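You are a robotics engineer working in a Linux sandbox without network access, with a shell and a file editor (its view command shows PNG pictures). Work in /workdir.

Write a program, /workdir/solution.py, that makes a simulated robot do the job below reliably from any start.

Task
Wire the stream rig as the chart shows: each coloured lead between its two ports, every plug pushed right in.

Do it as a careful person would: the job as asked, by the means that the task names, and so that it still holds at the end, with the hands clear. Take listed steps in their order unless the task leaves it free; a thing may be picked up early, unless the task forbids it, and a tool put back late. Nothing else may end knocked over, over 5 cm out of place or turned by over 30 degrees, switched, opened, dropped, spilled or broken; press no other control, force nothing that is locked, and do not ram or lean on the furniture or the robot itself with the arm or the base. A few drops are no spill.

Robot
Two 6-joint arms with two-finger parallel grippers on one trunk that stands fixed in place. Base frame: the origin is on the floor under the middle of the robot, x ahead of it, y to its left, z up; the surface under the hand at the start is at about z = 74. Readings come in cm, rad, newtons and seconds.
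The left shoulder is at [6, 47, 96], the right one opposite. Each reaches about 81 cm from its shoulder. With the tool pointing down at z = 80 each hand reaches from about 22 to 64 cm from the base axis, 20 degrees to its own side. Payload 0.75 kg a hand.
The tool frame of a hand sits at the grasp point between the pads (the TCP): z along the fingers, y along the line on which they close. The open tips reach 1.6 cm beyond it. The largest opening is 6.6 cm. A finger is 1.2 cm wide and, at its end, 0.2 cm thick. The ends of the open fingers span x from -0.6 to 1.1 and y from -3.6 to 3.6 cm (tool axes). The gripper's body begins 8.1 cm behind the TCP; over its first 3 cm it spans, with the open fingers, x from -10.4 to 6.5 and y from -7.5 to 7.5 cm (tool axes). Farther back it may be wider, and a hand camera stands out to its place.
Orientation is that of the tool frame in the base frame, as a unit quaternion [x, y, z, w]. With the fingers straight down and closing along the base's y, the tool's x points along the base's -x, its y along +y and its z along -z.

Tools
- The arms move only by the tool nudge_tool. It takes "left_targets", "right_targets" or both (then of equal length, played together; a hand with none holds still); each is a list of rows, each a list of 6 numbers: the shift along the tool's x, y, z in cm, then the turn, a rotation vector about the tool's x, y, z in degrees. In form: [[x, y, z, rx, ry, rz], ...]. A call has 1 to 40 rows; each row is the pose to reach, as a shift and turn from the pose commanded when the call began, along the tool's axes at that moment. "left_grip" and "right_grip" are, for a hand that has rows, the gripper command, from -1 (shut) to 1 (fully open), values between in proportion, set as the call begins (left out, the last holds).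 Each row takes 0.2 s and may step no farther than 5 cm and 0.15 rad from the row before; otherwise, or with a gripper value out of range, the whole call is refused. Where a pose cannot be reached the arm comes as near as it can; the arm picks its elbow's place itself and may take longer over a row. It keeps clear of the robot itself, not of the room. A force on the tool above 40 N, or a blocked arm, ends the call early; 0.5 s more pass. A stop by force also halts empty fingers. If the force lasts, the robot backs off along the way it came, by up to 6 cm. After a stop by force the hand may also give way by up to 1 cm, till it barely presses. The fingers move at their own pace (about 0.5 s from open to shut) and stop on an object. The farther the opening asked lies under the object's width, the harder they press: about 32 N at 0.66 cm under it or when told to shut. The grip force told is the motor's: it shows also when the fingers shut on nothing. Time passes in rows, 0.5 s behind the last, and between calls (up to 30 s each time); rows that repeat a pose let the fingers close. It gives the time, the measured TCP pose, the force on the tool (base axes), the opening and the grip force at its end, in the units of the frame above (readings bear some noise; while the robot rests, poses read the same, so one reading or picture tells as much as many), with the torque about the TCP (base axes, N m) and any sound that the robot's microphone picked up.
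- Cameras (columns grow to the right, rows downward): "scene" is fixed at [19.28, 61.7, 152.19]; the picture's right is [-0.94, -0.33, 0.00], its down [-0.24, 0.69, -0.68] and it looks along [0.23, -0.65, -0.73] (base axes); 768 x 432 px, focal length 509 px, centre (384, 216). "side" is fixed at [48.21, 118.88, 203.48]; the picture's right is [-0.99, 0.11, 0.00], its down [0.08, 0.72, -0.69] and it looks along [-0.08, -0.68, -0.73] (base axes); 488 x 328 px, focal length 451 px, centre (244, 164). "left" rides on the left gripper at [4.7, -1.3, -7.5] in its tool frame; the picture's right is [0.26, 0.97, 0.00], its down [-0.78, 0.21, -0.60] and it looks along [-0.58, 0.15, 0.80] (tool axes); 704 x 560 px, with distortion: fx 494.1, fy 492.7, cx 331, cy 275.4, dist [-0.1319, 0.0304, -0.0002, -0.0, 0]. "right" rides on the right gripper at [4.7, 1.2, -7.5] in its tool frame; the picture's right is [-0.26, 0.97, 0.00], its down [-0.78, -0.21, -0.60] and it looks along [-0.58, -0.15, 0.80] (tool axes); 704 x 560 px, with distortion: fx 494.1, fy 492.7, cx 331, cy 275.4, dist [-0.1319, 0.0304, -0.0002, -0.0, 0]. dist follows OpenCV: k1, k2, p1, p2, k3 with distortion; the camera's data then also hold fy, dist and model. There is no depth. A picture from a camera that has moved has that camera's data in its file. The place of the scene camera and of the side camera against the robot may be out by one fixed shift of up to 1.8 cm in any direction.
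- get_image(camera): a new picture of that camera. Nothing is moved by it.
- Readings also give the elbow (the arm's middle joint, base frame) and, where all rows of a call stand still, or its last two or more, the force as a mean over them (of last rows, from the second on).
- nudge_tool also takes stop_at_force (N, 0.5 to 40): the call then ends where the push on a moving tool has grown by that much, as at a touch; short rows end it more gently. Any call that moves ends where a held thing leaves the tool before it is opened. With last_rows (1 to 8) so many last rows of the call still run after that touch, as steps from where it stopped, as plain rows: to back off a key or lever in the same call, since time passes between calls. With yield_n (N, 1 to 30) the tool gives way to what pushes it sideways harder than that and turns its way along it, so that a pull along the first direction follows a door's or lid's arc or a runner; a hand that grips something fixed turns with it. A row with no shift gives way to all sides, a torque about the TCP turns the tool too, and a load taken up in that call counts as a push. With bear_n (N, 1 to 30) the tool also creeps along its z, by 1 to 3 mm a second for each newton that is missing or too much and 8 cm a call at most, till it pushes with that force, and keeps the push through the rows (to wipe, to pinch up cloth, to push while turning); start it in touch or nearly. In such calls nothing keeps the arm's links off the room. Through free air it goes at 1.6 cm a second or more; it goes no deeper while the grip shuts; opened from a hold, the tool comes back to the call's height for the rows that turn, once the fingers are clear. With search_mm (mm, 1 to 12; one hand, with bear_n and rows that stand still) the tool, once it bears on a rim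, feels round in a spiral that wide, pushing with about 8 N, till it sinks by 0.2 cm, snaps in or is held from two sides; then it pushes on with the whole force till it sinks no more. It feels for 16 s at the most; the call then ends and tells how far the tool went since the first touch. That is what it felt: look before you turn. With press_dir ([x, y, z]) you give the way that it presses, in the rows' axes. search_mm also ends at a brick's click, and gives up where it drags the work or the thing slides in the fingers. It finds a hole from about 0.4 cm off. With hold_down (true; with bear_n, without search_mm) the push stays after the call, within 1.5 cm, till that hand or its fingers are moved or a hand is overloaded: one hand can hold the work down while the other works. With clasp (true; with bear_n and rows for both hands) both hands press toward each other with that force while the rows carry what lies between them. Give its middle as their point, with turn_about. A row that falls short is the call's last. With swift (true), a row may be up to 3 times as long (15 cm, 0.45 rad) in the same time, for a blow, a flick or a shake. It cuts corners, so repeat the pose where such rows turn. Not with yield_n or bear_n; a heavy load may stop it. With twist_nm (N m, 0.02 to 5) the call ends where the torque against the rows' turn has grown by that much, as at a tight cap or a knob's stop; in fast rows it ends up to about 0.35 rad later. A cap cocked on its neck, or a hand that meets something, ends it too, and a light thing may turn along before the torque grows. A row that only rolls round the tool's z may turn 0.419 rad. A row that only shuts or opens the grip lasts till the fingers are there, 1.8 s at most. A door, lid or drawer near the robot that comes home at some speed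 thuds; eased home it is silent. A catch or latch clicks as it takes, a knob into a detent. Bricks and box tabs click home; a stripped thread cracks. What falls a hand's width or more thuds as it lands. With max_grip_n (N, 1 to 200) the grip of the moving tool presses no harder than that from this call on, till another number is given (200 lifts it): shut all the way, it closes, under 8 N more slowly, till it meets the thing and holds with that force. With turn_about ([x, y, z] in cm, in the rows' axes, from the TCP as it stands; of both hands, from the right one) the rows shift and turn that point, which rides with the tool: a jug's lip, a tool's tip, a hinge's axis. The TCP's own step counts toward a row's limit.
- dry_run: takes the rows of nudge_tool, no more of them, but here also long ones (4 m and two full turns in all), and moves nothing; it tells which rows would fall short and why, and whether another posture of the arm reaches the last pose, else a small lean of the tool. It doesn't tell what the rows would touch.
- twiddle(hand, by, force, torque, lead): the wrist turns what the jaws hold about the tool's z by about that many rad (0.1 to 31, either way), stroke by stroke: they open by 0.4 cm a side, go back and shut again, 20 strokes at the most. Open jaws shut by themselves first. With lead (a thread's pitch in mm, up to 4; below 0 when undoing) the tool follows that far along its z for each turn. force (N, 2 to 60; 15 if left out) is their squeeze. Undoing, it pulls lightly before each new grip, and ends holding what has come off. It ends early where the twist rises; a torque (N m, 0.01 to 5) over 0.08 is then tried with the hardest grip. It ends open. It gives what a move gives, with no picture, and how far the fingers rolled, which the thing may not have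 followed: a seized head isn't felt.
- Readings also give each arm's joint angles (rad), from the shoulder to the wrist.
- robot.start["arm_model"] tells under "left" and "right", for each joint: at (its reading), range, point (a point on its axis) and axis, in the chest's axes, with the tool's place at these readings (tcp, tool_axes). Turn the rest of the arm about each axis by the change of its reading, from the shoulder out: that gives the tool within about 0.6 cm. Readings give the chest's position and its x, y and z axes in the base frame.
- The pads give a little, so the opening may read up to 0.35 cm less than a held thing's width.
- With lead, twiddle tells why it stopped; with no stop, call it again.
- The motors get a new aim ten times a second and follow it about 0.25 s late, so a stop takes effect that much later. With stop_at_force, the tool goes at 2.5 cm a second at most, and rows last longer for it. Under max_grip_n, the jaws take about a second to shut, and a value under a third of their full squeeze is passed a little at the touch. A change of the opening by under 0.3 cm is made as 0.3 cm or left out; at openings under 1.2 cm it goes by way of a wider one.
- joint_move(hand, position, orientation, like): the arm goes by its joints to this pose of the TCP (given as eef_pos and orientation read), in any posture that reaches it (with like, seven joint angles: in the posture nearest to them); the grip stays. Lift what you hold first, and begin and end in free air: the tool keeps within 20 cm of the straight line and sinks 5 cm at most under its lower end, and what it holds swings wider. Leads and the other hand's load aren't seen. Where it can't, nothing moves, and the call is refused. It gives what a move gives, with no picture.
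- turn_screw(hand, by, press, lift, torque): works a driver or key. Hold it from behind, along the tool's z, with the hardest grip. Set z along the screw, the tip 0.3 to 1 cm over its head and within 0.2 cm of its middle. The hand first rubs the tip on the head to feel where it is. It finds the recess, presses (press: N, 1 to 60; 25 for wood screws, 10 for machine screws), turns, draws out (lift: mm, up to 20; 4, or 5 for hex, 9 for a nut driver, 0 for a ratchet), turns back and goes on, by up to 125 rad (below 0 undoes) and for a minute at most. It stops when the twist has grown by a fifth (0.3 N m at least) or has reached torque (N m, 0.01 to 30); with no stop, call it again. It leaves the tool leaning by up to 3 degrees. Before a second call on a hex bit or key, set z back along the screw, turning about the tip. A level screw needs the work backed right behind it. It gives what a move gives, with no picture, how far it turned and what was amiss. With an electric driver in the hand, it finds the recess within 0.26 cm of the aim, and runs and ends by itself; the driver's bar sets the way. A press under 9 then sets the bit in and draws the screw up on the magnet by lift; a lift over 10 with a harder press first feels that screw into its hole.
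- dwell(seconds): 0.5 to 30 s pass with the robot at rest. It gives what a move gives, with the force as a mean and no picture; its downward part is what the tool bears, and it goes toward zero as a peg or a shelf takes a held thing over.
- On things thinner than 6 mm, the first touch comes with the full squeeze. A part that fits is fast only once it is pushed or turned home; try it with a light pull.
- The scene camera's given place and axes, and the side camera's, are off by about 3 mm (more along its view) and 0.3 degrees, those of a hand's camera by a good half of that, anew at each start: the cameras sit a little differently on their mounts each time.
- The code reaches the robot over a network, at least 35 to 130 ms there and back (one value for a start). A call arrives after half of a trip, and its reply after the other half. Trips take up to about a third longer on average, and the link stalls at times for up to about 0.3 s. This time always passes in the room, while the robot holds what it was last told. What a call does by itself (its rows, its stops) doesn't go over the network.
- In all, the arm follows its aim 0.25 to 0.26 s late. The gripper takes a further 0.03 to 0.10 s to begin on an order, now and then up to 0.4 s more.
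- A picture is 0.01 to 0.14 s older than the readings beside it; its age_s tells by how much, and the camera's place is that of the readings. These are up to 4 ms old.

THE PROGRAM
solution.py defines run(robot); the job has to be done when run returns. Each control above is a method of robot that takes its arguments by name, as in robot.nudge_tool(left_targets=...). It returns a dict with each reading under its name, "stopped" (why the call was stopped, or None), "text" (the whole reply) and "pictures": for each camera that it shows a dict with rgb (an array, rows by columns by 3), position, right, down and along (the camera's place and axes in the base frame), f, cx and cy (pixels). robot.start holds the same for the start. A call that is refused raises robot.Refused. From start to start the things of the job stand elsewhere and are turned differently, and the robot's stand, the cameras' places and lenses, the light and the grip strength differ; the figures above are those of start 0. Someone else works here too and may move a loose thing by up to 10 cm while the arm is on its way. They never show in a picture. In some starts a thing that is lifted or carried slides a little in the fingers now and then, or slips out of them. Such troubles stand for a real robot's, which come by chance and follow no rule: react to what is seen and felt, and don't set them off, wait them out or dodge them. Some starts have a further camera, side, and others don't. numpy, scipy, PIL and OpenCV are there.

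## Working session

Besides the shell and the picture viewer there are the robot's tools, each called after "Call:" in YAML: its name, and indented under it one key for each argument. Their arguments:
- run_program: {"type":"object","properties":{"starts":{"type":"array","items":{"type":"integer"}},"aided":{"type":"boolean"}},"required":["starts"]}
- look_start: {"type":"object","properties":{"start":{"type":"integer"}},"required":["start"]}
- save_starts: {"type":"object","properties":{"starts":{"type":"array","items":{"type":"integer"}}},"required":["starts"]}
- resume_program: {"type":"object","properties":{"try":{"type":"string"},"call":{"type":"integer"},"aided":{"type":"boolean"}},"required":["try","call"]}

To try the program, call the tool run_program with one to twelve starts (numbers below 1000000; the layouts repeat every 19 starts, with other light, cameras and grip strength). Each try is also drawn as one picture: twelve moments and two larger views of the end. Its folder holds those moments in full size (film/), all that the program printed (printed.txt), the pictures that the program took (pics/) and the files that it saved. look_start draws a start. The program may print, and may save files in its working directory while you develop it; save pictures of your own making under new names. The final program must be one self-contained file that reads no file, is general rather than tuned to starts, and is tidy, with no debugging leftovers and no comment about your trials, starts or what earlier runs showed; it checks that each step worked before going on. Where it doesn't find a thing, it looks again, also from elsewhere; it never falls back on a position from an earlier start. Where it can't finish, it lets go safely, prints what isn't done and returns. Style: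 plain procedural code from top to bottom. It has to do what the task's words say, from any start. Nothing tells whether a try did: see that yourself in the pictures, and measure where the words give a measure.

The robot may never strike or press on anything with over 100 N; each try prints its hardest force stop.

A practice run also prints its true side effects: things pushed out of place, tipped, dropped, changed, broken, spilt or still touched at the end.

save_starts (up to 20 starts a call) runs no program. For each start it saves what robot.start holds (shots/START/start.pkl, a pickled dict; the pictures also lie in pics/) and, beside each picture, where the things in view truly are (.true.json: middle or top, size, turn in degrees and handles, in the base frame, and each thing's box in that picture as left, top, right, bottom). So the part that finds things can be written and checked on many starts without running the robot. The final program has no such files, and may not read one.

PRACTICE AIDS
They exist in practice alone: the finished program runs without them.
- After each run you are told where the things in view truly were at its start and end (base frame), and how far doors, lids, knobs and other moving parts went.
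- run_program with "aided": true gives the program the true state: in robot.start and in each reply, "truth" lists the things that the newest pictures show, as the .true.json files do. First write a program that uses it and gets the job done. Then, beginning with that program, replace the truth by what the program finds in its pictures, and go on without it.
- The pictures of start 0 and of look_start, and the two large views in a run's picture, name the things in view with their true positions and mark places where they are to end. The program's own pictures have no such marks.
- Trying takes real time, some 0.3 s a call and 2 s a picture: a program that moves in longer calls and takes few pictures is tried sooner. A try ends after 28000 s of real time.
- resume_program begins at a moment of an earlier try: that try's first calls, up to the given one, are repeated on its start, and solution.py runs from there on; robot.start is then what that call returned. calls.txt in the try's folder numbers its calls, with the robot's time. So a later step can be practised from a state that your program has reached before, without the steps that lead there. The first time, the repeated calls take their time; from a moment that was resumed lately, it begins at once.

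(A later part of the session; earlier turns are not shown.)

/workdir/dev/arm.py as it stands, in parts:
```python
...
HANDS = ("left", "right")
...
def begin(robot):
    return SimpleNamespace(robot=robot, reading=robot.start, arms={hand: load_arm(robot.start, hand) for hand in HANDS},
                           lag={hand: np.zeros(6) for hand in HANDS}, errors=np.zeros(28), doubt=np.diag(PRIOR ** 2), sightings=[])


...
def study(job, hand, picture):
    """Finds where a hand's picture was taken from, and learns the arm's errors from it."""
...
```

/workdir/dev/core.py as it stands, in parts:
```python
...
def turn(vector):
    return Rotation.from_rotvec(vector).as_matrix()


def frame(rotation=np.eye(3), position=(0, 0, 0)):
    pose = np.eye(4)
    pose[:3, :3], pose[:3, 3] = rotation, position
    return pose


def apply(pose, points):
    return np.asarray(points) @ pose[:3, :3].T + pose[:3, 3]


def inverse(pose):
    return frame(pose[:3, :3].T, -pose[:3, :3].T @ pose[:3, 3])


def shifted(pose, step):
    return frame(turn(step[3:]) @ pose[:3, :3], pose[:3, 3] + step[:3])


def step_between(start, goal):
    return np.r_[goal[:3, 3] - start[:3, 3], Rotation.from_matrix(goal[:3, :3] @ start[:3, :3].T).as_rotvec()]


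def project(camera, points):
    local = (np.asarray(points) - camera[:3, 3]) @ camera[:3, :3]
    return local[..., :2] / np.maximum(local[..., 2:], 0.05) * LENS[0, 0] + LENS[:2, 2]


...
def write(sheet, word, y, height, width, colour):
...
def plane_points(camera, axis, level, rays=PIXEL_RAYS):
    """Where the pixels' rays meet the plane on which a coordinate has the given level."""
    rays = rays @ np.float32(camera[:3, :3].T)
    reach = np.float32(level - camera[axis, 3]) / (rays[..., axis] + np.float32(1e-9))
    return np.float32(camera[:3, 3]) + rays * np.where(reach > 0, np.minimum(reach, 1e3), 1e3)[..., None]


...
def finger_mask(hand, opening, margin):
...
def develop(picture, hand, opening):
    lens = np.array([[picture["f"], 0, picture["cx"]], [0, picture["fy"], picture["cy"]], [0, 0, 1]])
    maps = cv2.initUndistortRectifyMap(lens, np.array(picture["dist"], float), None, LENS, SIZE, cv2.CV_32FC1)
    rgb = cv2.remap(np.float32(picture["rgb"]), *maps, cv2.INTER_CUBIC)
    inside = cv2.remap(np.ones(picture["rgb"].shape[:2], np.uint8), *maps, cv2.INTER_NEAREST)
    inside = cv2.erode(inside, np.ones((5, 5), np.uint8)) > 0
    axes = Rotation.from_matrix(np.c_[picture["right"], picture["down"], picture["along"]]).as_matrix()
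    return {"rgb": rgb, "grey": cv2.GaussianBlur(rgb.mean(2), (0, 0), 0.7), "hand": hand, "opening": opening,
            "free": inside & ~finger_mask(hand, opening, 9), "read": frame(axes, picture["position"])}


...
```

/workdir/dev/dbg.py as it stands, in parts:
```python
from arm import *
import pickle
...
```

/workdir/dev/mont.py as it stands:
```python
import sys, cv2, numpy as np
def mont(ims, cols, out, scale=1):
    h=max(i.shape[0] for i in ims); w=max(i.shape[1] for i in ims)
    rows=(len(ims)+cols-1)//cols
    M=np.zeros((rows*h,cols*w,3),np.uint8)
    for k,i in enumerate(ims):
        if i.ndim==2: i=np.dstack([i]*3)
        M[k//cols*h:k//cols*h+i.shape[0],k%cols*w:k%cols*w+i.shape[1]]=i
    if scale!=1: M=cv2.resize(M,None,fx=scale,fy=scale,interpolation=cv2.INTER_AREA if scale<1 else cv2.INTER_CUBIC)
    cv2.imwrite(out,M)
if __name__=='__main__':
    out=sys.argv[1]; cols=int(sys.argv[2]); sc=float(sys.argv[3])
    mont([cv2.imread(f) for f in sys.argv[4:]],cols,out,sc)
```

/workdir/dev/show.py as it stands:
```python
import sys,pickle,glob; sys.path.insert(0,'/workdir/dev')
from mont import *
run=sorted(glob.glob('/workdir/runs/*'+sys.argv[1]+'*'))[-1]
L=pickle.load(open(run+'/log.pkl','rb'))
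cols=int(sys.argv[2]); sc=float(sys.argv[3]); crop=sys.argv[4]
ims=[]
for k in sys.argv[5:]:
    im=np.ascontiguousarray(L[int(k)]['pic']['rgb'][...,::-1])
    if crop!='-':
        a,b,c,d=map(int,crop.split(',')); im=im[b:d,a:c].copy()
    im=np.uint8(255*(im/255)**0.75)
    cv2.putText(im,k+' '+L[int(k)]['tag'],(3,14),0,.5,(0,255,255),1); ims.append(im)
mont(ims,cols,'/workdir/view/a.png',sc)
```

Call:
run_program:
  starts: [1]
  aided: true

```text
start 1: the program ran to its end; ended at 135 s after 112 calls; force stops 2, the hardest at 40 N; side effects: none; picture: runs/010_start1/film.png
truly, at the start (base frame, cm): blue lead middle [33.4, 28.0, 74.3]; blue plug middle [44.0, 26.2, 74.7], turned -114.0 degrees; blue plug middle [41.9, 21.4, 74.7], turned -114.0 degrees; red lead middle [34.5, 16.2, 74.3]; red plug middle [44.5, 13.5, 74.5], turned -120.0 degrees; red plug middle [41.9, 9.0, 74.5], turned -120.0 degrees; black lead middle [30.7, 0.1, 74.3]; black plug middle [40.4, 3.3, 74.6], turned -86.0 degrees; black plug middle [40.8, -1.9, 74.6], turned -86.0 degrees; purple lead middle [29.0, -11.3, 74.3]; purple plug middle [38.5, -7.1, 74.5], turned -81.0 degrees; purple plug middle [39.4, -12.3, 74.5], turned -81.0 degrees; yellow lead middle [30.2, -23.5, 74.3]; yellow plug middle [38.7, -17.5, 74.7], turned -67.0 degrees; yellow plug middle [40.1, -21.1, 74.7], turned -63.0 degrees; orange lead middle [28.7, -33.0, 74.7]
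truly, at the end (base frame, cm): blue lead middle [33.4, 28.0, 74.3]; blue plug middle [44.0, 26.2, 74.7], turned -114.0 degrees; blue plug middle [41.9, 21.4, 74.7], turned -114.0 degrees; red lead middle [34.5, 16.2, 74.3]; red plug middle [44.5, 13.5, 74.5], turned -120.0 degrees; red plug middle [41.9, 9.0, 74.5], turned -120.0 degrees; black lead middle [30.7, 0.1, 74.3]; black plug middle [40.4, 3.3, 74.6], turned -86.0 degrees; black plug middle [40.8, -1.9, 74.6], turned -86.0 degrees; purple lead middle [29.0, -11.3, 74.3]; purple plug middle [38.5, -7.1, 74.5], turned -81.0 degrees; purple plug middle [39.4, -12.3, 74.5], turned -81.0 degrees; yellow lead middle [30.2, -23.5, 74.3]; yellow plug middle [38.7, -17.5, 74.7], turned -67.0 degrees; yellow plug middle [40.1, -21.1, 74.7], turned -63.0 degrees; orange lead middle [28.7, -33.0, 74.7]
left 55 True
right 57 True
  pic 0 cal r marks 38 True [ 0.24 -0.03  0.12] [-0.11 -0.01 -0.08]
  pic 1 cal r marks 45 True [-0.01 -0.03  0.05] [-0.1  -0.02  0.02]
  pic 2 cal r marks 48 True [0.02 0.   0.06] [ 0.04 -0.01  0.01]
  pic 3 cal r marks 31 True [-0.01 -0.08 -0.06] [-0.02 -0.01 -0.  ]
  pic 4 cal l marks 41 True [ 0.12 -0.01  0.07] [0.31 0.27 0.22]
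  pic 5 cal l marks 43 True [0.05 0.01 0.03] [ 0.   -0.02 -0.01]
  pic 6 cal l marks 55 True [-0.01  0.01 -0.05] [ 0.04 -0.01  0.11]
  pic 7 cal l marks 43 True [-0.08  0.02  0.01] [0.01 0.07 0.06]
  pic 8 blue l marks 24 True [-0.01 -0.07 -0.01] [ 0.1  -0.1  -0.03]
  pic 9 blue l marks 26 True [0.   0.   0.02] [-0.   -0.02 -0.  ]
  pic 10 blue l marks 38 True [ 0.1  -0.18 -0.01] [-0.07  0.13 -0.03]
  pic 11 blue l marks 11 True [-0.04  0.03 -0.02] [-0.05 -0.23 -0.04]
  pic 12 red l marks 13 True [-0.03 -0.01 -0.01] [ 0.09 -0.1   0.06]
  pic 13 red l marks 36 True [-0.02  0.02  0.03] [-0.04  0.02 -0.06]
  pic 14 red l marks 31 True [ 0.03 -0.01 -0.02] [-0.02  0.05  0.05]
  pic 15 red l marks 6 True [ 0.03  0.   -0.05] [ 0.04 -0.04  0.01]
skip black -20 0
  pic 16 black l marks 30 True [ 0.    0.02 -0.02] [0.01 0.03 0.02]
  pic 17 black l marks 34 True [-0.02 -0.02  0.01] [0.02 0.13 0.06]
  pic 18 black l marks 6 True [-0.01  0.02 -0.05] [ 0.02 -0.05  0.04]
  pic 19 green r marks 15 True [-0.09 -0.02 -0.08] [-0.05 -0.05  0.  ]
  pic 20 green r marks 16 True [0.   0.01 0.04] [-0.05  0.1  -0.02]
  pic 21 green r marks 45 True [0.19 0.16 0.02] [0.08 0.18 0.13]
  pic 22 green r marks 4 True [ 0.    0.06 -0.02] [ 0.03 -0.12 -0.  ]
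  pic 23 orange r marks 2 False [0. 0. 0.] [ 0. -0. -0.]
  pic 24 orange r marks 31 True [-0.03 -0.01  0.04] [-0.03  0.11 -0.01]
  pic 25 orange r marks 38 True [0.02 0.05 0.01] [ 0.01 -0.02  0.02]
  pic 26 orange r marks 0 False [0. 0. 0.] [0. 0. 0.]
  pic 27 yellow r marks 13 True [0.   0.02 0.01] [-0.04 -0.13 -0.02]
  pic 28 yellow r marks 34 True [ 0.01 -0.    0.03] [0.02 0.09 0.06]
  pic 29 yellow r marks 41 True [ 0.04  0.04 -0.03] [ 0.02  0.02 -0.02]
  pic 30 yellow r marks 0 False [0. 0. 0.] [0. 0. 0.]
```

```bash
cd /workdir; grep -i -n "stop" runs/010_start1/calls.txt | cut -c1-250 | head; sed -n 20,24p runs/010_start1/calls.txt | cut -c1-200; python3 dev/show.py 010 6 1.1 220,10,480,270 8 9 10 12 13 14 16 17 18 19 20 21 23 24 25 27 28 29
```

```text
20 21.8 s get_image
21 22.8 s nudge_tool
22 24.4 s nudge_tool
23 25.7 s nudge_tool
24 25.8 s get_image
```

View /workdir/view/a.png

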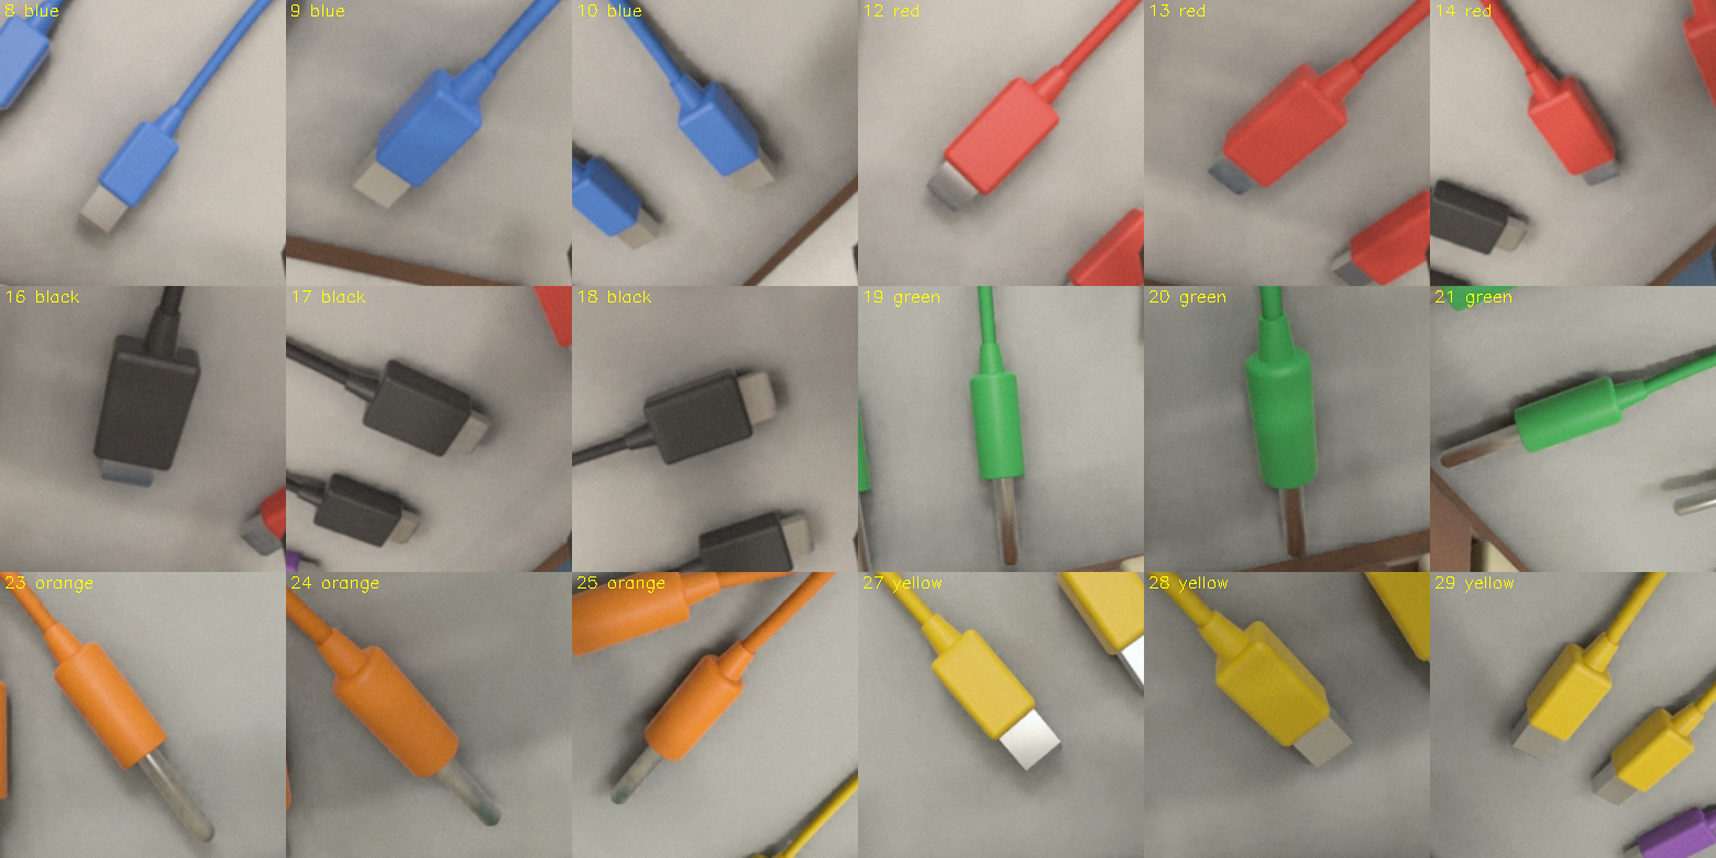

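```bash
cd /workdir; cat > dev/t_col.py <<'EOF'
import sys,pickle,json; sys.path.insert(0,'/workdir/dev')
from dbg import *
class R: pass
hist=np.zeros((40,360)); out=[]
for s in range(19):
    r=R(); r.start=pickle.load(open(f'shots/{s}/start.pkl','rb')); job=begin(r)
    for h in HANDS:
        v=study(job,h,r.start['pictures'][h])
        P=plane_points(v['camera'],2,0.0); m=v['free']&(P[...,0]<-1.5)&(P[...,0]>-18)&(abs(P[...,1])<40)
        w=np.median(v['rgb'][m],0)
        rgb=cv2.GaussianBlur(v['rgb'],(0,0),1)/w
        hsv=cv2.cvtColor(np.float32(rgb),cv2.COLOR_RGB2HSV)
        core=cv2.erode(np.uint8(m&(hsv[...,1]>0.35)),np.ones((7,7)))>0
        dark=cv2.erode(np.uint8(m&(hsv[...,2]<0.5)&(hsv[...,1]<.35)),np.ones((7,7)))>0
        line=f"{s:2d} {h[0]} {v['sure']:d} w {w.round()} "
        H=hsv[core]
        for name,a,b in(('r',-20,14),('o',14,38),('y',38,70),('g',70,180),('b',180,250),('p',250,340)):
            hh=(H[:,0]+20)%360-20; k=(hh>a)&(hh<b)
            if k.sum()>60: line+=f" {name} {np.median(hh[k]):.0f}/{np.median(H[k,1]):.2f}/{np.median(H[k,2]):.1f}"
        if dark.sum()>60: line+=f" k {np.median(hsv[dark][:,1]):.2f}/{np.median(hsv[dark][:,2]):.2f}"
        print(line); out.append((s,h,v,w))
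pickle.dump([(s,h,{k:(np.uint8(np.clip(x,0,255)) if k=='rgb' else x) for k,x in v.items() if k!='grey'},w) for s,h,v,w in out],open('dev/startviews.pkl','wb'))
EOF
python3 dev/t_col.py
```

```text
 0 l 1 w [118. 118. 117.]  r 3/0.76/1.3 o 25/0.85/1.0 y 47/0.83/1.1 b 219/0.73/1.3 p 272/0.58/1.2 k 0.02/0.31
 0 r 1 w [129. 123. 115.]  r 3/0.74/1.2 o 25/0.83/1.4 y 49/0.86/1.4 g 132/0.66/1.0 p 269/0.58/1.4 k 0.06/0.28
 1 l 1 w [155. 145. 134.]  r 3/0.73/1.1 b 220/0.71/1.4 p 273/0.54/1.1 k 0.03/0.32
 1 r 1 w [127. 124. 112.]  o 25/0.83/1.4 y 47/0.82/1.4 g 133/0.67/1.1 p 271/0.56/1.2 k 0.02/0.30
 2 l 1 w [131. 132. 130.]  r 3/0.75/1.2 y 47/0.85/1.2 p 272/0.56/1.1 k 0.04/0.31
 2 r 1 w [122. 119. 111.]  o 25/0.83/1.6 y 48/0.86/1.4 g 133/0.65/1.1 p 271/0.57/1.2 k 0.04/0.34
 3 l 1 w [115. 110. 105.]  r 3/0.74/1.3 y 47/0.87/1.3 b 220/0.72/1.4 p 271/0.59/1.2 k 0.03/0.33
 3 r 1 w [103. 103.  99.]  o 24/0.85/1.5 y 47/0.84/1.5 g 133/0.67/1.0 p 269/0.59/1.3
 4 l 1 w [115. 110. 108.]  r 3/0.74/1.3 b 220/0.73/1.3 k 0.02/0.30
 4 r 1 w [113. 108. 101.]  o 24/0.85/1.4 y 48/0.82/1.4 g 133/0.64/1.0 p 270/0.58/1.3 k 0.03/0.37
 5 l 1 w [131. 129. 125.]  r 3/0.74/1.2 y 47/0.86/1.2 b 221/0.72/1.2 p 271/0.57/1.1 k 0.06/0.28
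 5 r 1 w [121. 115. 103.]  o 24/0.84/1.3 y 48/0.84/1.5 g 133/0.65/1.0 k 0.04/0.32
 6 l 1 w [132. 121. 109.]  r 3/0.76/1.2 b 221/0.70/1.2 p 272/0.57/1.2 k 0.02/0.30
 6 r 1 w [99. 91. 78.]  o 25/0.87/1.4 y 48/0.84/1.6 g 131/0.66/0.9 p 269/0.60/1.4 k 0.04/0.32
 7 l 1 w [129. 128. 126.]  r 3/0.75/1.3 y 47/0.82/1.1 b 221/0.70/1.2 p 271/0.57/1.0 k 0.02/0.31
 7 r 1 w [117. 114. 110.]  o 24/0.84/1.5 y 48/0.86/1.4 g 133/0.68/1.0 p 271/0.58/1.3 k 0.03/0.33
 8 l 1 w [136. 124. 115.]  r 3/0.74/1.2 y 48/0.88/1.3 p 271/0.59/1.1 k 0.02/0.34
 8 r 1 w [109. 101.  93.]  o 25/0.86/1.4 y 48/0.85/1.4 g 133/0.65/1.1 p 269/0.60/1.3
 9 l 1 w [119. 114. 111.]  r 3/0.74/1.2 y 47/0.85/1.3 p 272/0.57/1.0 k 0.05/0.28
 9 r 1 w [125. 119. 114.]  o 24/0.82/1.6 y 47/0.84/1.4 g 133/0.63/1.1 p 271/0.57/1.2 k 0.05/0.32
10 l 1 w [114. 114. 112.]  r 3/0.74/1.2 b 221/0.71/1.4 p 271/0.61/1.0 k 0.02/0.29
10 r 1 w [112. 109. 104.]  o 24/0.83/1.5 y 48/0.82/1.4 g 134/0.63/1.1
11 l 1 w [124. 117. 107.]  r 3/0.74/1.3 y 47/0.82/1.2 b 221/0.71/1.3 k 0.03/0.31
11 r 1 w [118. 110.  97.]  o 24/0.85/1.3 y 48/0.90/1.4 g 132/0.67/1.0 k 0.03/0.31
12 l 1 w [132. 132. 129.]  r 3/0.75/1.3 y 47/0.84/1.2 b 221/0.72/1.0 p 272/0.58/1.1 k 0.03/0.29
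12 r 1 w [124. 118. 110.]  o 25/0.85/1.4 y 48/0.87/1.4 p 269/0.58/1.3 k 0.04/0.22
13 l 1 w [105. 106. 101.]  r 3/0.76/1.2 b 220/0.74/1.0 p 272/0.58/1.1 k 0.04/0.29
13 r 1 w [102. 100.  93.]  o 24/0.84/1.5 y 47/0.85/1.5 g 132/0.67/1.0 p 271/0.58/1.2
14 l 1 w [116. 116. 110.]  r 3/0.76/1.2 y 47/0.84/1.2 b 220/0.72/1.3 p 272/0.58/1.1 k 0.02/0.31
14 r 1 w [129. 124. 114.]  o 24/0.82/1.5 y 48/0.84/1.5 g 132/0.65/1.0 p 270/0.57/1.3 k 0.03/0.34
15 l 1 w [118. 117. 108.]  r 3/0.72/1.2 y 48/0.87/1.4 b 221/0.74/1.2 p 272/0.58/1.1 k 0.04/0.27
15 r 1 w [110. 108.  97.]  g 132/0.65/1.0
16 l 1 w [147. 149. 151.]  r 3/0.73/1.2 b 220/0.70/1.2 p 273/0.57/1.1 k 0.05/0.27
16 r 1 w [117. 114. 112.]  o 25/0.84/1.4 y 49/0.87/1.5 g 133/0.65/1.0 p 269/0.59/1.3 k 0.07/0.26
17 l 1 w [164. 151. 141.]  r 3/0.73/1.2 p 271/0.59/1.1 k 0.04/0.30
17 r 1 w [129. 121. 111.]  o 24/0.82/1.4 y 49/0.87/1.4 g 133/0.61/1.0 p 269/0.60/1.2 k 0.05/0.32
18 l 1 w [127. 123. 117.]  r 3/0.75/1.2 y 47/0.87/1.3 p 271/0.58/1.1 k 0.03/0.31
18 r 1 w [121. 116. 104.]  o 25/0.85/1.4 y 48/0.87/1.5 k 0.04/0.37
```

```bash
cd /workdir; cat > dev/plug.py <<'EOF'
from arm import *

HUES = {"red": 3, "orange": 25, "yellow": 48, "green": 133, "blue": 220, "purple": 271, "black": None}
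PLUGS = {"LAN": dict(long=2.4, wide=1.5, tall=1.4, edge=0.15, tip=1.2, boot=1.2, thick=0.42, thin=0.3),
         "USB": dict(long=2.8, wide=1.7, tall=1.1, edge=0.15, tip=0.9, boot=1.1, thick=0.38, thin=0.3),
         "VIDEO": dict(long=2.8, wide=2.1, tall=1.2, edge=0.15, tip=0.9, boot=1.1, thick=0.38, thin=0.3),
         "JACK": dict(long=3.2, wide=1.45, tall=1.45, edge=0.15, tip=2.8, boot=1.2, thick=0.42, thin=0.3)}


def ring(x, radius):
    return [(x, radius * np.cos(a), radius * np.sin(a)) for a in np.arange(32) * np.pi / 16]


def plug_parts(kind, size=None):
    """Point clouds of the body, the boot and the cable's start; the origin is the body's front and x runs along the tip."""
    size = size or PLUGS[kind]
    edge, back = size["edge"], -size["long"]
    ends = (-edge, back + edge)
    if kind == "JACK":
        core = np.vstack([ring(x, size["wide"] / 2 - edge) for x in ends])
    else:
        core = np.array([(x, y * (size["wide"] / 2 - edge), z * (size["tall"] / 2 - edge)) for x in ends for y in (-1, 1) for z in (-1, 1)])
    ball = np.vstack([ring(np.sin(a), np.cos(a)) for a in np.linspace(-np.pi / 2, np.pi / 2, 9) * 0.999])
    end = back - size["boot"]
    return (core[(core @ ball.T).argmax(0)] + edge * ball, np.vstack([ring(back, size["thick"]), ring(end, size["thin"])]),
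            np.vstack([ring(end + 0.1, size["thin"]), ring(end - 0.6, 0.4)]))


PARTS = {kind: plug_parts(kind) for kind in PLUGS}


def table_white(view):
    points = plane_points(view["camera"], 2, 0.0)
    table = view["free"] & (points[..., 0] < -1.5) & (points[..., 0] > -18) & (abs(points[..., 1]) < 42)
    table &= np.ptp(view["rgb"], axis=2) < 0.3 * view["grey"]
    return np.median(view["rgb"][table], 0) if table.sum() > 2000 else np.full(3, 115.0)


def colour_map(view, colour):
    """How much of each pixel a thing of this colour covers, from 0 to 1."""
    if "hsv" not in view:
        view["hsv"] = cv2.cvtColor(np.float32(cv2.GaussianBlur(np.maximum(view["rgb"], 0), (0, 0), 0.8) / table_white(view)), cv2.COLOR_RGB2HSV)
    hue, saturation, value = np.moveaxis(view["hsv"], 2, 0)
    if colour == "black":
        amount, solid = np.maximum(0.8 - value, 0), (value < 0.45) & (saturation < 0.3)
        amount *= saturation < 0.4
    else:
        off = abs((hue - HUES[colour] + 180) % 360 - 180) / (11 if HUES[colour] < 60 else 22)
        amount, solid = saturation * value * np.clip(2.5 - 1.5 * off, 0, 1), (off < 1) & (saturation > 0.4) & (value > 0.2)
    near = np.ones((7, 7), np.uint8)
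    return amount / np.maximum(cv2.dilate(amount, near), 0.15) * cv2.dilate(np.uint8(solid), near)


def sample(picture, pixels, outside=0):
    pixels = np.float32(pixels).reshape(-1, pixels.shape[-2], 2)
    return cv2.remap(np.float32(picture), pixels, None, cv2.INTER_LINEAR, borderValue=outside)


def outline(parts, eye):
    """Points along the outline of body and boot, as an eye at this pose in the plug's frame sees it, with their normals."""
    hulls = []
    for cloud in parts:
        pixels = np.float32(project(eye, cloud))
        order = cv2.convexHull(pixels, returnPoints=False)[:, 0]
        hulls.append((cloud[np.r_[order, order[0]]], pixels[np.r_[order, order[0]]]))
    points, normals = [], []
    for (cloud, pixels), count in zip(hulls, (90, 36)):
        way = np.r_[0, np.cumsum(np.linalg.norm(np.diff(pixels, axis=0), axis=1))]
        stations = (np.arange(count) + 0.5) / count * way[-1]
        along = np.diff(pixels, axis=0)[np.searchsorted(way, stations) - 1]
        normal = along[:, ::-1] * [1, -1] / np.linalg.norm(along, axis=1)[:, None]
        spots = np.transpose([np.interp(stations, way, column) for column in cloud.T])
        probes = project(eye, spots) + 2.5 * normal
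        clear = [all(cv2.pointPolygonTest(other, tuple(probe), True) < -1 for _, other in hulls) for probe in probes]
        points.append(spots[clear])
        normals.append(normal[clear])
    return np.vstack(points), np.vstack(normals)


def find_edges(view, cover, pixels, normals, reach):
    """How far out along each normal the colour ends, how sharply, and whether the fingers leave that place in sight."""
    steps = np.arange(-reach - 3, reach + 4)
    lines = pixels[:, None] + normals[:, None] * steps[:, None]
    profile, free = sample(cover, lines), sample(view["clear"], lines) > 0.99
    windows = np.lib.stride_tricks.sliding_window_view
    drops = windows(profile, 7, 1) @ np.array([1, 1, 1, 0, -1, -1, -1]) / 3 * windows(free, 7, 1).all(2)
    best = (drops * (1 - 0.3 * abs(steps[3:-3]) / reach))[:, 1:-1].argmax(1) + 1
    a, b, c = (drops[np.arange(len(best)), best + k] for k in (-1, 0, 1))
    fine = np.clip((a - c) / np.minimum(2 * (a - 2 * b + c), -1e-6), -0.5, 0.5)
    return best - reach + fine, b, free[:, reach:reach + 7].all(1)


def fit_plug(view, cover, kind, guess, spread, pose=None, reaches=(14, 8, 5, 4)):
    """Lays the plug's outline on the coloured patch; gives the pose, the share of the outline that matched and the doubt."""
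    stiffness, pose = np.linalg.inv(spread), guess if pose is None else pose
    for reach in reaches:
        points, normals = outline(PARTS[kind], inverse(pose) @ view["camera"])
        pixels = project(view["camera"], apply(pose, points))
        offsets, sharpness, seen = find_edges(view, cover, pixels, normals, reach)
        edges = pixels + normals * offsets[:, None]
        for tolerance in (reach, reach / 2, reach / 3):
            misses = ((edges - project(view["camera"], apply(pose, points))) * normals).sum(1)
            slopes = np.transpose([((project(view["camera"], apply(shifted(pose, 1e-4 * e), points)) - edges) * normals).sum(1) + misses
                                   for e in np.eye(6)]) / 1e-4
            weights = seen * (sharpness > 0.35) / (1 + (misses / tolerance) ** 2) ** 2 / 2.0 ** 2
            doubt = np.linalg.inv(slopes.T @ (slopes * weights[:, None]) + stiffness)
            pose = shifted(pose, doubt @ (slopes.T @ (weights * misses) - stiffness @ step_between(guess, pose)))
    matched = seen & (sharpness > 0.35) & (abs(misses) < 1.8)
    return {"pose": pose, "match": matched.sum() / max(seen.sum(), 1), "seen": seen.mean(), "doubt": doubt, "misses": misses[matched]}


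def lying(kind, x, y, yaw):
    return frame(turn([0, 0, yaw]), [x, y, PLUGS[kind]["tall"] / 2])


def lying_spread(yaw):
    axes = np.kron(np.eye(2), turn([0, 0, yaw]))
    return axes @ np.diag([1.0, 1.0, 0.05, 0.04, 0.04, 0.3]) ** 2 @ axes.T


def find_plugs(view, colour, kind):
    """All plugs of this colour that lie on the table in this view, the best match first."""
    cover, size = colour_map(view, colour), PLUGS[kind]
    x, y = np.meshgrid(np.arange(-34, 3, 0.2), np.arange(-52, 52, 0.2), indexing="ij")
    pixels = project(view["camera"], np.dstack([x, y, np.full(x.shape, size["tall"] / 2)]))
    top = sample(cv2.blur(cover * view["clear"], (3, 3)), pixels) * (x < 0)
    u, v = np.meshgrid(*[np.arange(-20, 21) * 0.2] * 2, indexing="ij")
    yaws, scores = np.arange(24) * np.pi / 12, []
    for yaw in yaws:
        along, across = u * np.cos(yaw) + v * np.sin(yaw), abs(v * np.cos(yaw) - u * np.sin(yaw))
        beyond = np.maximum(abs(along) - size["long"] / 2, across - size["wide"] / 2)
        tail = (along < 0) & (along > -size["long"] / 2 - 1.8)
        body, boot, around = beyond < 0, tail & (across < 0.3) & (beyond > 0), (beyond > 0.3) & (beyond < 1) & ~(tail & (across < 0.6))
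        scores.append(cv2.filter2D(top, -1, np.float32(0.8 * body / body.sum() + 0.2 * boot / boot.sum() - around / around.sum())))
    best, found = np.max(scores, 0), []
    for _ in range(6):
        spot = np.unravel_index(best.argmax(), best.shape)
        if best[spot] < 0.45:
            break
        first, fits = yaws[np.argmax([score[spot] for score in scores])], []
        for yaw in (first, first + np.pi):
            guess = lying(kind, x[spot] + size["long"] / 2 * np.cos(yaw), y[spot] + size["long"] / 2 * np.sin(yaw), yaw)
            fits.append(fit_plug(view, cover, kind, guess, lying_spread(yaw)))
        found.append(max(fits, key=lambda fit: fit["match"]) | {"coarse": best[spot], "other": min(fit["match"] for fit in fits)})
        best[np.hypot(x - x[spot], y - y[spot]) < 1.5] = 0
    return sorted(found, key=lambda fit: -fit["match"])
EOF
python3 - <<'EOF'
s=open('/workdir/dev/core.py').read()
s=s.replace('''"free": inside & ~finger_mask(hand, opening, 9),''','''"free": inside & ~finger_mask(hand, opening, 9), "clear": inside & ~finger_mask(hand, opening, 6),''')
open('/workdir/dev/core.py','w').write(s)
s=open('/workdir/dev/dbg.py').read()
s=s.replace('from arm import *','from plug import *')
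s+='''
def view_of(e):
    v=develop(e['pic'],e['hand'],e['r'][e['hand']+'_width']); v['camera']=e['camera']; return v
def draw(v,kind,pose,im=None,col=(0,255,255),sc=1):
    im=np.uint8(255*np.clip(v['rgb'][...,::-1]/255,0,1)**.75).copy() if im is None else im
    pts,n=outline(PARTS[kind],inverse(pose)@v['camera'])
    for p in project(v['camera'],apply(pose,pts)): cv2.circle(im,tuple(np.int32((p*sc+(sc-1)/2)*16)),12,col,-1,cv2.LINE_AA,4)
    return im
def ypr(pose): return np.degrees(Rotation.from_matrix(pose[:3,:3]).as_euler('ZYX'))
KIND=dict(blue='LAN',yellow='LAN',red='USB',purple='USB',black='VIDEO',green='JACK',orange='JACK')
'''
open('/workdir/dev/dbg.py','w').write(s)
EOF
cat > dev/t_shape.py <<'EOF'
import sys,pickle,time; sys.path.insert(0,'/workdir/dev')
from dbg import *
import plug
from scipy.optimize import least_squares
L=pickle.load(open('runs/010_start1/log.pkl','rb'))
XY=dict(blue=(-5,34.3),red=(-7,17),black=(-8,11.3),green=(-5,-33),orange=(-11,-22),yellow=(-8.5,-13))
for name in XY:
    kind=KIND[name]; V=[view_of(e) for e in L if e['tag']==name]; P=[]
    for v in V:
        t=time.time(); F=find_plugs(v,name,kind); f=min(F,key=lambda f:np.linalg.norm(apply(f['pose'],[-1.3,0,0])[:2]-XY[name]))
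        print(name,len(F),f['pose'][:3,3],ypr(f['pose']),'%.2f %.2f %.2f %.2f t%.2f'%(f['match'],f['other'],f['seen'],f['coarse'],time.time()-t)); P.append(f['pose']); v['cover']=colour_map(v,name)
    keys=list(PLUGS[kind]); keys.remove('tip'); size=dict(PLUGS[kind]); pose=P[1]; x=np.zeros(len(keys)+4+2*len(V))
    def model(x):
        s=dict(size)
        for k,d in zip(keys,x): s[k]+=d
        if kind=='JACK': s['tall']=s['wide']
        a=x[len(keys):]
        T=lying(kind,pose[0,3]+a[0],pose[1,3]+a[1],np.radians(ypr(pose)[0])+a[2]); T[2,3]=s['tall']/2+a[3]
        return s,plug_parts(kind,s),T,a[4:].reshape(-1,2)
    for reach in (8,5,4,4):
        s,parts,T,sh=model(x); E=[]
        for v,d in zip(V,sh):
            pts,n=outline(parts,inverse(T)@v['camera']); px=project(v['camera'],apply(T,pts))+d
            o,sharp,seen=find_edges(v,v['cover'],px,n,reach); ok=seen&(sharp>.5)
            pb=[cv2.convexHull(np.float32(project(v['camera'],apply(T,c)))) for c in parts[:2]]
            E.append(((px+n*o[:,None])[ok]))
        def res(x):
            s,parts,T,sh=model(x); r=[]
            for v,e,d in zip(V,E,sh):
                H=[cv2.convexHull(np.float32(project(v['camera'],apply(T,c))+d)) for c in parts[:2]]
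                r+=[max(cv2.pointPolygonTest(h,tuple(p),True) for h in H) for p in e]
            return np.r_[r,x[:len(keys)]/.3,x[len(keys)+3]/.03,sh.ravel()/1]
        for it in range(3):
            r=res(x); J=np.stack([(res(x+.004*e)-res(x-.004*e))/.008 for e in np.eye(len(x))],1); w=1/np.sqrt(1+(r/1.)**2)
            x=x-np.linalg.lstsq(J*w[:,None],r*w,rcond=None)[0]
    s,parts,T,sh=model(x); print('   ',{k:round(float(v),3) for k,v in s.items()},'z',T[2,3].round(2),'rms',np.median(abs(r)).round(2),abs(sh).max().round(1))
EOF
python3 dev/t_shape.py
```

```text
blue 5 [-3.7  33.77  0.69] [-23.46  -0.14   3.55] 0.91 0.63 1.00 0.87 t0.20
blue 3 [-3.66 33.73  0.69] [-24.18  -0.51   1.15] 0.85 0.70 1.00 0.89 t0.16
blue 5 [-3.69 33.7   0.71] [-23.48  -0.28  -0.41] 0.86 0.75 1.00 0.88 t0.19
blue 5 [-3.69 33.76  0.7 ] [-23.84   0.36   0.79] 0.86 0.59 1.00 0.89 t0.19
    {'long': 2.576, 'wide': 1.518, 'tall': 1.416, 'edge': 0.211, 'tip': 1.2, 'boot': 1.183, 'thick': 0.433, 'thin': 0.203} z 0.72 rms 0.21 1.1
red 5 [-5.51 16.23  0.55] [-29.91   0.15   2.2 ] 0.88 0.59 1.00 0.93 t0.19
red 6 [-5.5  16.23  0.55] [-30.41  -0.15   0.22] 0.87 0.66 1.00 0.94 t0.20
red 6 [-5.5  16.22  0.57] [-29.53  -0.19   0.86] 0.86 0.74 1.00 0.90 t0.20
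red 3 [-5.48 16.23  0.57] [-30.07   1.44   2.  ] 0.87 0.59 1.00 0.91 t0.16
    {'long': 2.955, 'wide': 1.668, 'tall': 1.158, 'edge': 0.166, 'tip': 0.9, 'boot': 0.992, 'thick': 0.417, 'thin': 0.269} z 0.59 rms 0.18 0.8
black 5 [-6.77 11.38  0.61] [ 3.09  0.02 -0.84] 0.75 0.63 1.00 0.87 t0.18
black 6 [-6.81 11.44  0.61] [ 4.85  0.7  -0.12] 0.64 0.56 1.00 0.86 t0.19
black 6 [-6.8  11.45  0.63] [4.25 2.11 2.09] 0.83 0.54 1.00 0.91 t0.19
    {'long': 2.953, 'wide': 2.13, 'tall': 1.475, 'edge': 0.257, 'tip': 0.9, 'boot': 1.084, 'thick': 0.546, 'thin': 0.241} z 0.73 rms 0.35 3.9
green 6 [ -3.72 -32.94   0.73] [-6.34  0.02  0.08] 0.59 0.37 1.00 0.53 t0.19
green 6 [ -3.37 -33.     0.78] [-8.23  0.88  0.09] 0.94 0.77 1.00 0.83 t0.19
green 3 [ -3.92 -32.82   0.73] [-5.09  0.19  0.03] 0.53 0.32 1.00 0.69 t0.16
green 3 [ -3.42 -32.98   0.73] [-8.15  0.95 -0.3 ] 0.95 0.72 1.00 0.83 t0.16
    {'long': 3.16, 'wide': 1.495, 'tall': 1.495, 'edge': 0.101, 'tip': 2.8, 'boot': 0.938, 'thick': 0.42, 'thin': 0.288} z 0.76 rms 0.16 1.6
orange 6 [ -9.51 -21.88   0.74] [23.86  0.16  0.05] 0.89 0.39 1.00 0.55 t0.19
orange 6 [ -9.43 -21.85   0.78] [23.16  1.38 -0.42] 0.96 0.76 1.00 0.87 t0.19
orange 6 [ -9.64 -21.89   0.74] [24.3   0.9   0.46] 0.63 0.27 1.00 0.69 t0.20
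orange 4 [ -9.48 -21.87   0.75] [23.51  0.67  0.32] 0.95 0.71 1.00 0.83 t0.17
    {'long': 3.172, 'wide': 1.496, 'tall': 1.496, 'edge': 0.101, 'tip': 2.8, 'boot': 1.158, 'thick': 0.438, 'thin': 0.237} z 0.79 rms 0.15 1.1
yellow 4 [ -7.6 -12.6   0.7] [27.06 -0.31 -0.15] 0.88 0.63 1.00 0.90 t0.18
yellow 3 [ -7.58 -12.61   0.7 ] [27.24 -0.19 -0.56] 0.85 0.70 1.00 0.91 t0.16
yellow 6 [ -7.58 -12.55   0.7 ] [26.54 -0.29  0.33] 0.85 0.69 1.00 0.88 t0.20
yellow 5 [ -7.65 -12.6    0.7 ] [26.89  0.41 -0.16] 0.87 0.62 1.00 0.91 t0.19
    {'long': 2.572, 'wide': 1.506, 'tall': 1.428, 'edge': 0.203, 'tip': 1.2, 'boot': 1.168, 'thick': 0.432, 'thin': 0.226} z 0.74 rms 0.16 1.4
```

```bash
cd /workdir; cat > dev/t_cov.py <<'EOF'
import sys,pickle,time; sys.path.insert(0,'/workdir/dev')
from dbg import *
from mont import mont
L=pickle.load(open('runs/010_start1/log.pkl','rb')); ims=[]
for k in (19,21,25,17,16):
    e=L[k]; v=view_of(e); name=e['tag']; F=find_plugs(v,name,KIND[name]); im=None
    for f in F[:2]: im=draw(v,KIND[name],f['pose'],im)
    c=np.uint8(colour_map(v,name)*255); ims+=[im[20:300,240:540],c[20:300,240:540]]; print(table_white(v))
mont(ims[::2]+ims[1::2],5,'view/a.png',1.1)
EOF
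python3 dev/t_cov.py
```

```text
[151.35 150.11 138.01]
[155.68 154.2  142.05]
[142.1  140.02 128.26]
[139.33 131.79 120.39]
[130.08 122.27 111.66]
```

View /workdir/view/a.png

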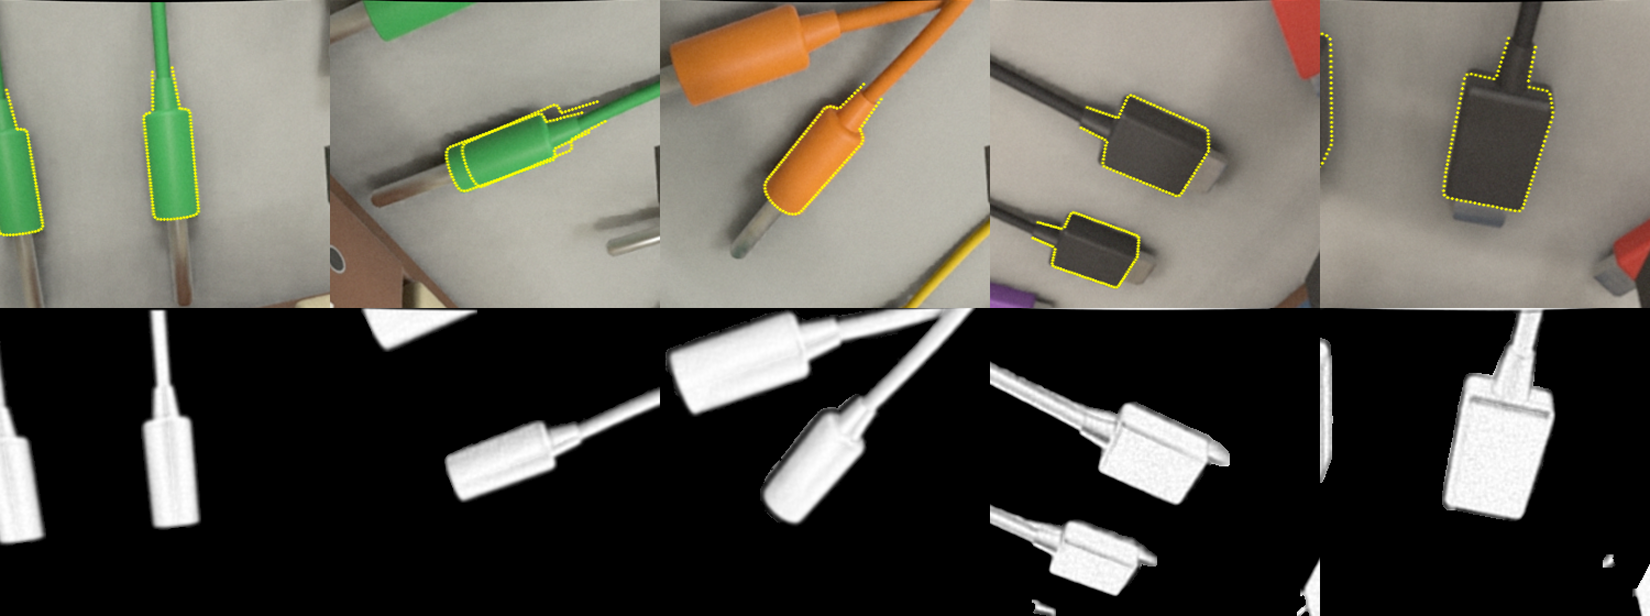

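```bash
cd /workdir; python3 - <<'EOF'
s=open('dev/plug.py').read()
a=s.index('PLUGS = {'); b=s.index('def ring')
s=s[:a]+'''PLUGS = {"LAN": dict(long=2.58, wide=1.5, tall=1.4, edge=0.2, tip=1.2, boot=1.1, thick=0.43, thin=0.27),
         "USB": dict(long=2.97, wide=1.68, tall=1.12, edge=0.17, tip=0.9, boot=1.1, thick=0.43, thin=0.27),
         "VIDEO": dict(long=2.97, wide=2.1, tall=1.2, edge=0.17, tip=0.9, boot=1.1, thick=0.43, thin=0.27),
         "JACK": dict(long=3.18, wide=1.5, tall=1.5, edge=0.1, tip=2.8, boot=1.1, thick=0.43, thin=0.27)}


'''+s[b:]
s=s.replace("amount, solid = np.maximum(0.8 - value, 0), (value < 0.45) & (saturation < 0.3)","amount, solid = np.log(0.68 / np.clip(value, 0.27, 0.68)), (value < 0.45) & (saturation < 0.3)")
s=s.replace("return amount / np.maximum(cv2.dilate(amount, near), 0.15)","return amount / np.maximum(cv2.dilate(amount, near), 0.6 if colour == 'black' else 0.15)")
s=s.replace("best[spot] < 0.45","best[spot] < 0.55")
s=s.replace('''    return sorted(found, key=lambda fit: -fit["match"])
''','''    found.sort(key=lambda fit: -fit["match"])
    middles = [apply(fit["pose"], [-size["long"] / 2, 0, 0]) for fit in found]
    return [fit for k, fit in enumerate(found) if all(np.linalg.norm(middles[k] - other) > 1.3 for other in middles[:k])]
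''')
open('dev/plug.py','w').write(s)
EOF
python3 dev/t_shape.py | grep -v "^[bry].* t0" ; cat > dev/t_tip.py <<'EOF'
import sys,pickle,time; sys.path.insert(0,'/workdir/dev')
from dbg import *
from mont import mont
L=pickle.load(open('runs/010_start1/log.pkl','rb')); ims=[]
for k,hz in ((27,.4),(12,.225),(18,.225),(23,0.1)):
    e=L[k]; v=view_of(e); name=e['tag']; F=find_plugs(v,name,KIND[name])
    f=min(F,key=lambda f:np.linalg.norm(project(v['camera'],f['pose'][:3,3])-[390,170]))
    X,Y=np.meshgrid(np.arange(-4.5,3.5,.01),np.arange(1.2,-1.2,-.01))
    px=np.float32(project(v['camera'],apply(f['pose'],np.dstack([X,Y,X*0+hz]))))
    im=np.uint8(np.clip(cv2.remap(v['rgb'],px,None,cv2.INTER_CUBIC)[...,::-1]*1.2,0,255)).copy()
    for x in np.arange(-4,3.5,.5): cv2.line(im,(int((x+4.5)*100),0),(int((x+4.5)*100),240 if x==0 else 60 if x%1==0 else 40),(0,255,255))
    ims.append(im)
mont(ims,2,'view/a.png',1)
EOF
python3 dev/t_tip.py
```

```text
    {'long': 2.576, 'wide': 1.519, 'tall': 1.415, 'edge': 0.212, 'tip': 1.2, 'boot': 0.922, 'thick': 0.411, 'thin': 0.28} z 0.72 rms 0.19 1.2
    {'long': 2.955, 'wide': 1.669, 'tall': 1.158, 'edge': 0.165, 'tip': 0.9, 'boot': 1.085, 'thick': 0.427, 'thin': 0.24} z 0.59 rms 0.19 0.9
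    {'long': 2.954, 'wide': 2.06, 'tall': 1.229, 'edge': 0.209, 'tip': 0.9, 'boot': 1.094, 'thick': 0.411, 'thin': 0.233} z 0.63 rms 0.27 0.7
green 4 [ -3.42 -33.02   0.74] [-8.25 -1.24 -0.32] 0.98 0.73 1.00 0.81 t0.17
green 2 [ -3.38 -33.     0.75] [-8.26  0.37  0.17] 0.98 0.81 1.00 0.83 t0.17
green 1 [ -3.41 -32.97   0.75] [-8.05  0.39  0.04] 0.98 0.74 1.00 0.86 t0.14
green 1 [ -3.42 -32.98   0.73] [-8.48 -0.56  0.13] 0.99 0.72 1.00 0.84 t0.14
    {'long': 3.161, 'wide': 1.495, 'tall': 1.495, 'edge': 0.101, 'tip': 2.8, 'boot': 1.1, 'thick': 0.419, 'thin': 0.266} z 0.76 rms 0.16 1.5
orange 2 [ -9.48 -21.88   0.74] [23.6  -0.71 -0.07] 1.00 0.72 1.00 0.81 t0.16
orange 2 [ -9.44 -21.86   0.77] [23.38  0.55 -0.08] 0.98 0.78 1.00 0.86 t0.19
orange 5 [ -9.45 -21.81   0.76] [23.75  0.63  0.24] 0.99 0.77 1.00 0.84 t0.19
orange 1 [ -9.49 -21.87   0.75] [23.42 -0.16  0.02] 0.99 0.72 1.00 0.82 t0.15
    {'long': 3.17, 'wide': 1.496, 'tall': 1.496, 'edge': 0.099, 'tip': 2.8, 'boot': 0.979, 'thick': 0.427, 'thin': 0.283} z 0.79 rms 0.14 1.1
    {'long': 2.572, 'wide': 1.506, 'tall': 1.428, 'edge': 0.204, 'tip': 1.2, 'boot': 1.095, 'thick': 0.415, 'thin': 0.265} z 0.74 rms 0.15 1.4
```

View /workdir/view/a.png

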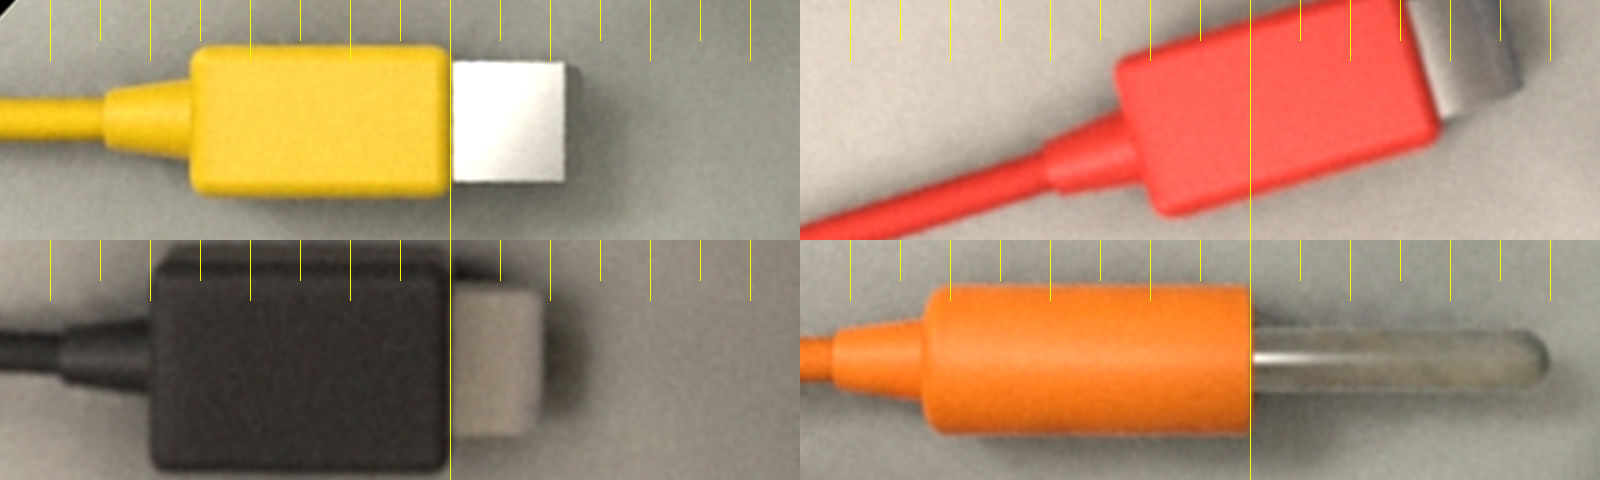

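```bash
cd /workdir; ls runs/007_start0/film runs/010_start1/film; python3 - <<'EOF'
import cv2,glob,sys
sys.path.insert(0,'dev')
from mont import mont
F=sorted(glob.glob('runs/010_start1/film/*'))
print(cv2.imread(F[0]).shape)
ims=[cv2.imread(F[k]) for k in (3,5,8,10)]
mont([(255*(i/255)**.6).astype('uint8') for i in ims],2,'view/a.png',1)
EOF
```

```text
runs/007_start0/film:
00_0s.png
01_7s.png
02_14s.png
03_20s.png
04_25s.png
05_31s.png
06_42s.png
07_47s.png
08_53s.png
09_58s.png
10_63s.png
11_67s.png

runs/010_start1/film:
00_0s.png
01_12s.png
02_24s.png
03_36s.png
04_46s.png
05_59s.png
06_75s.png
07_86s.png
08_97s.png
09_111s.png
10_124s.png
11_135s.png
(400, 640, 3)
```

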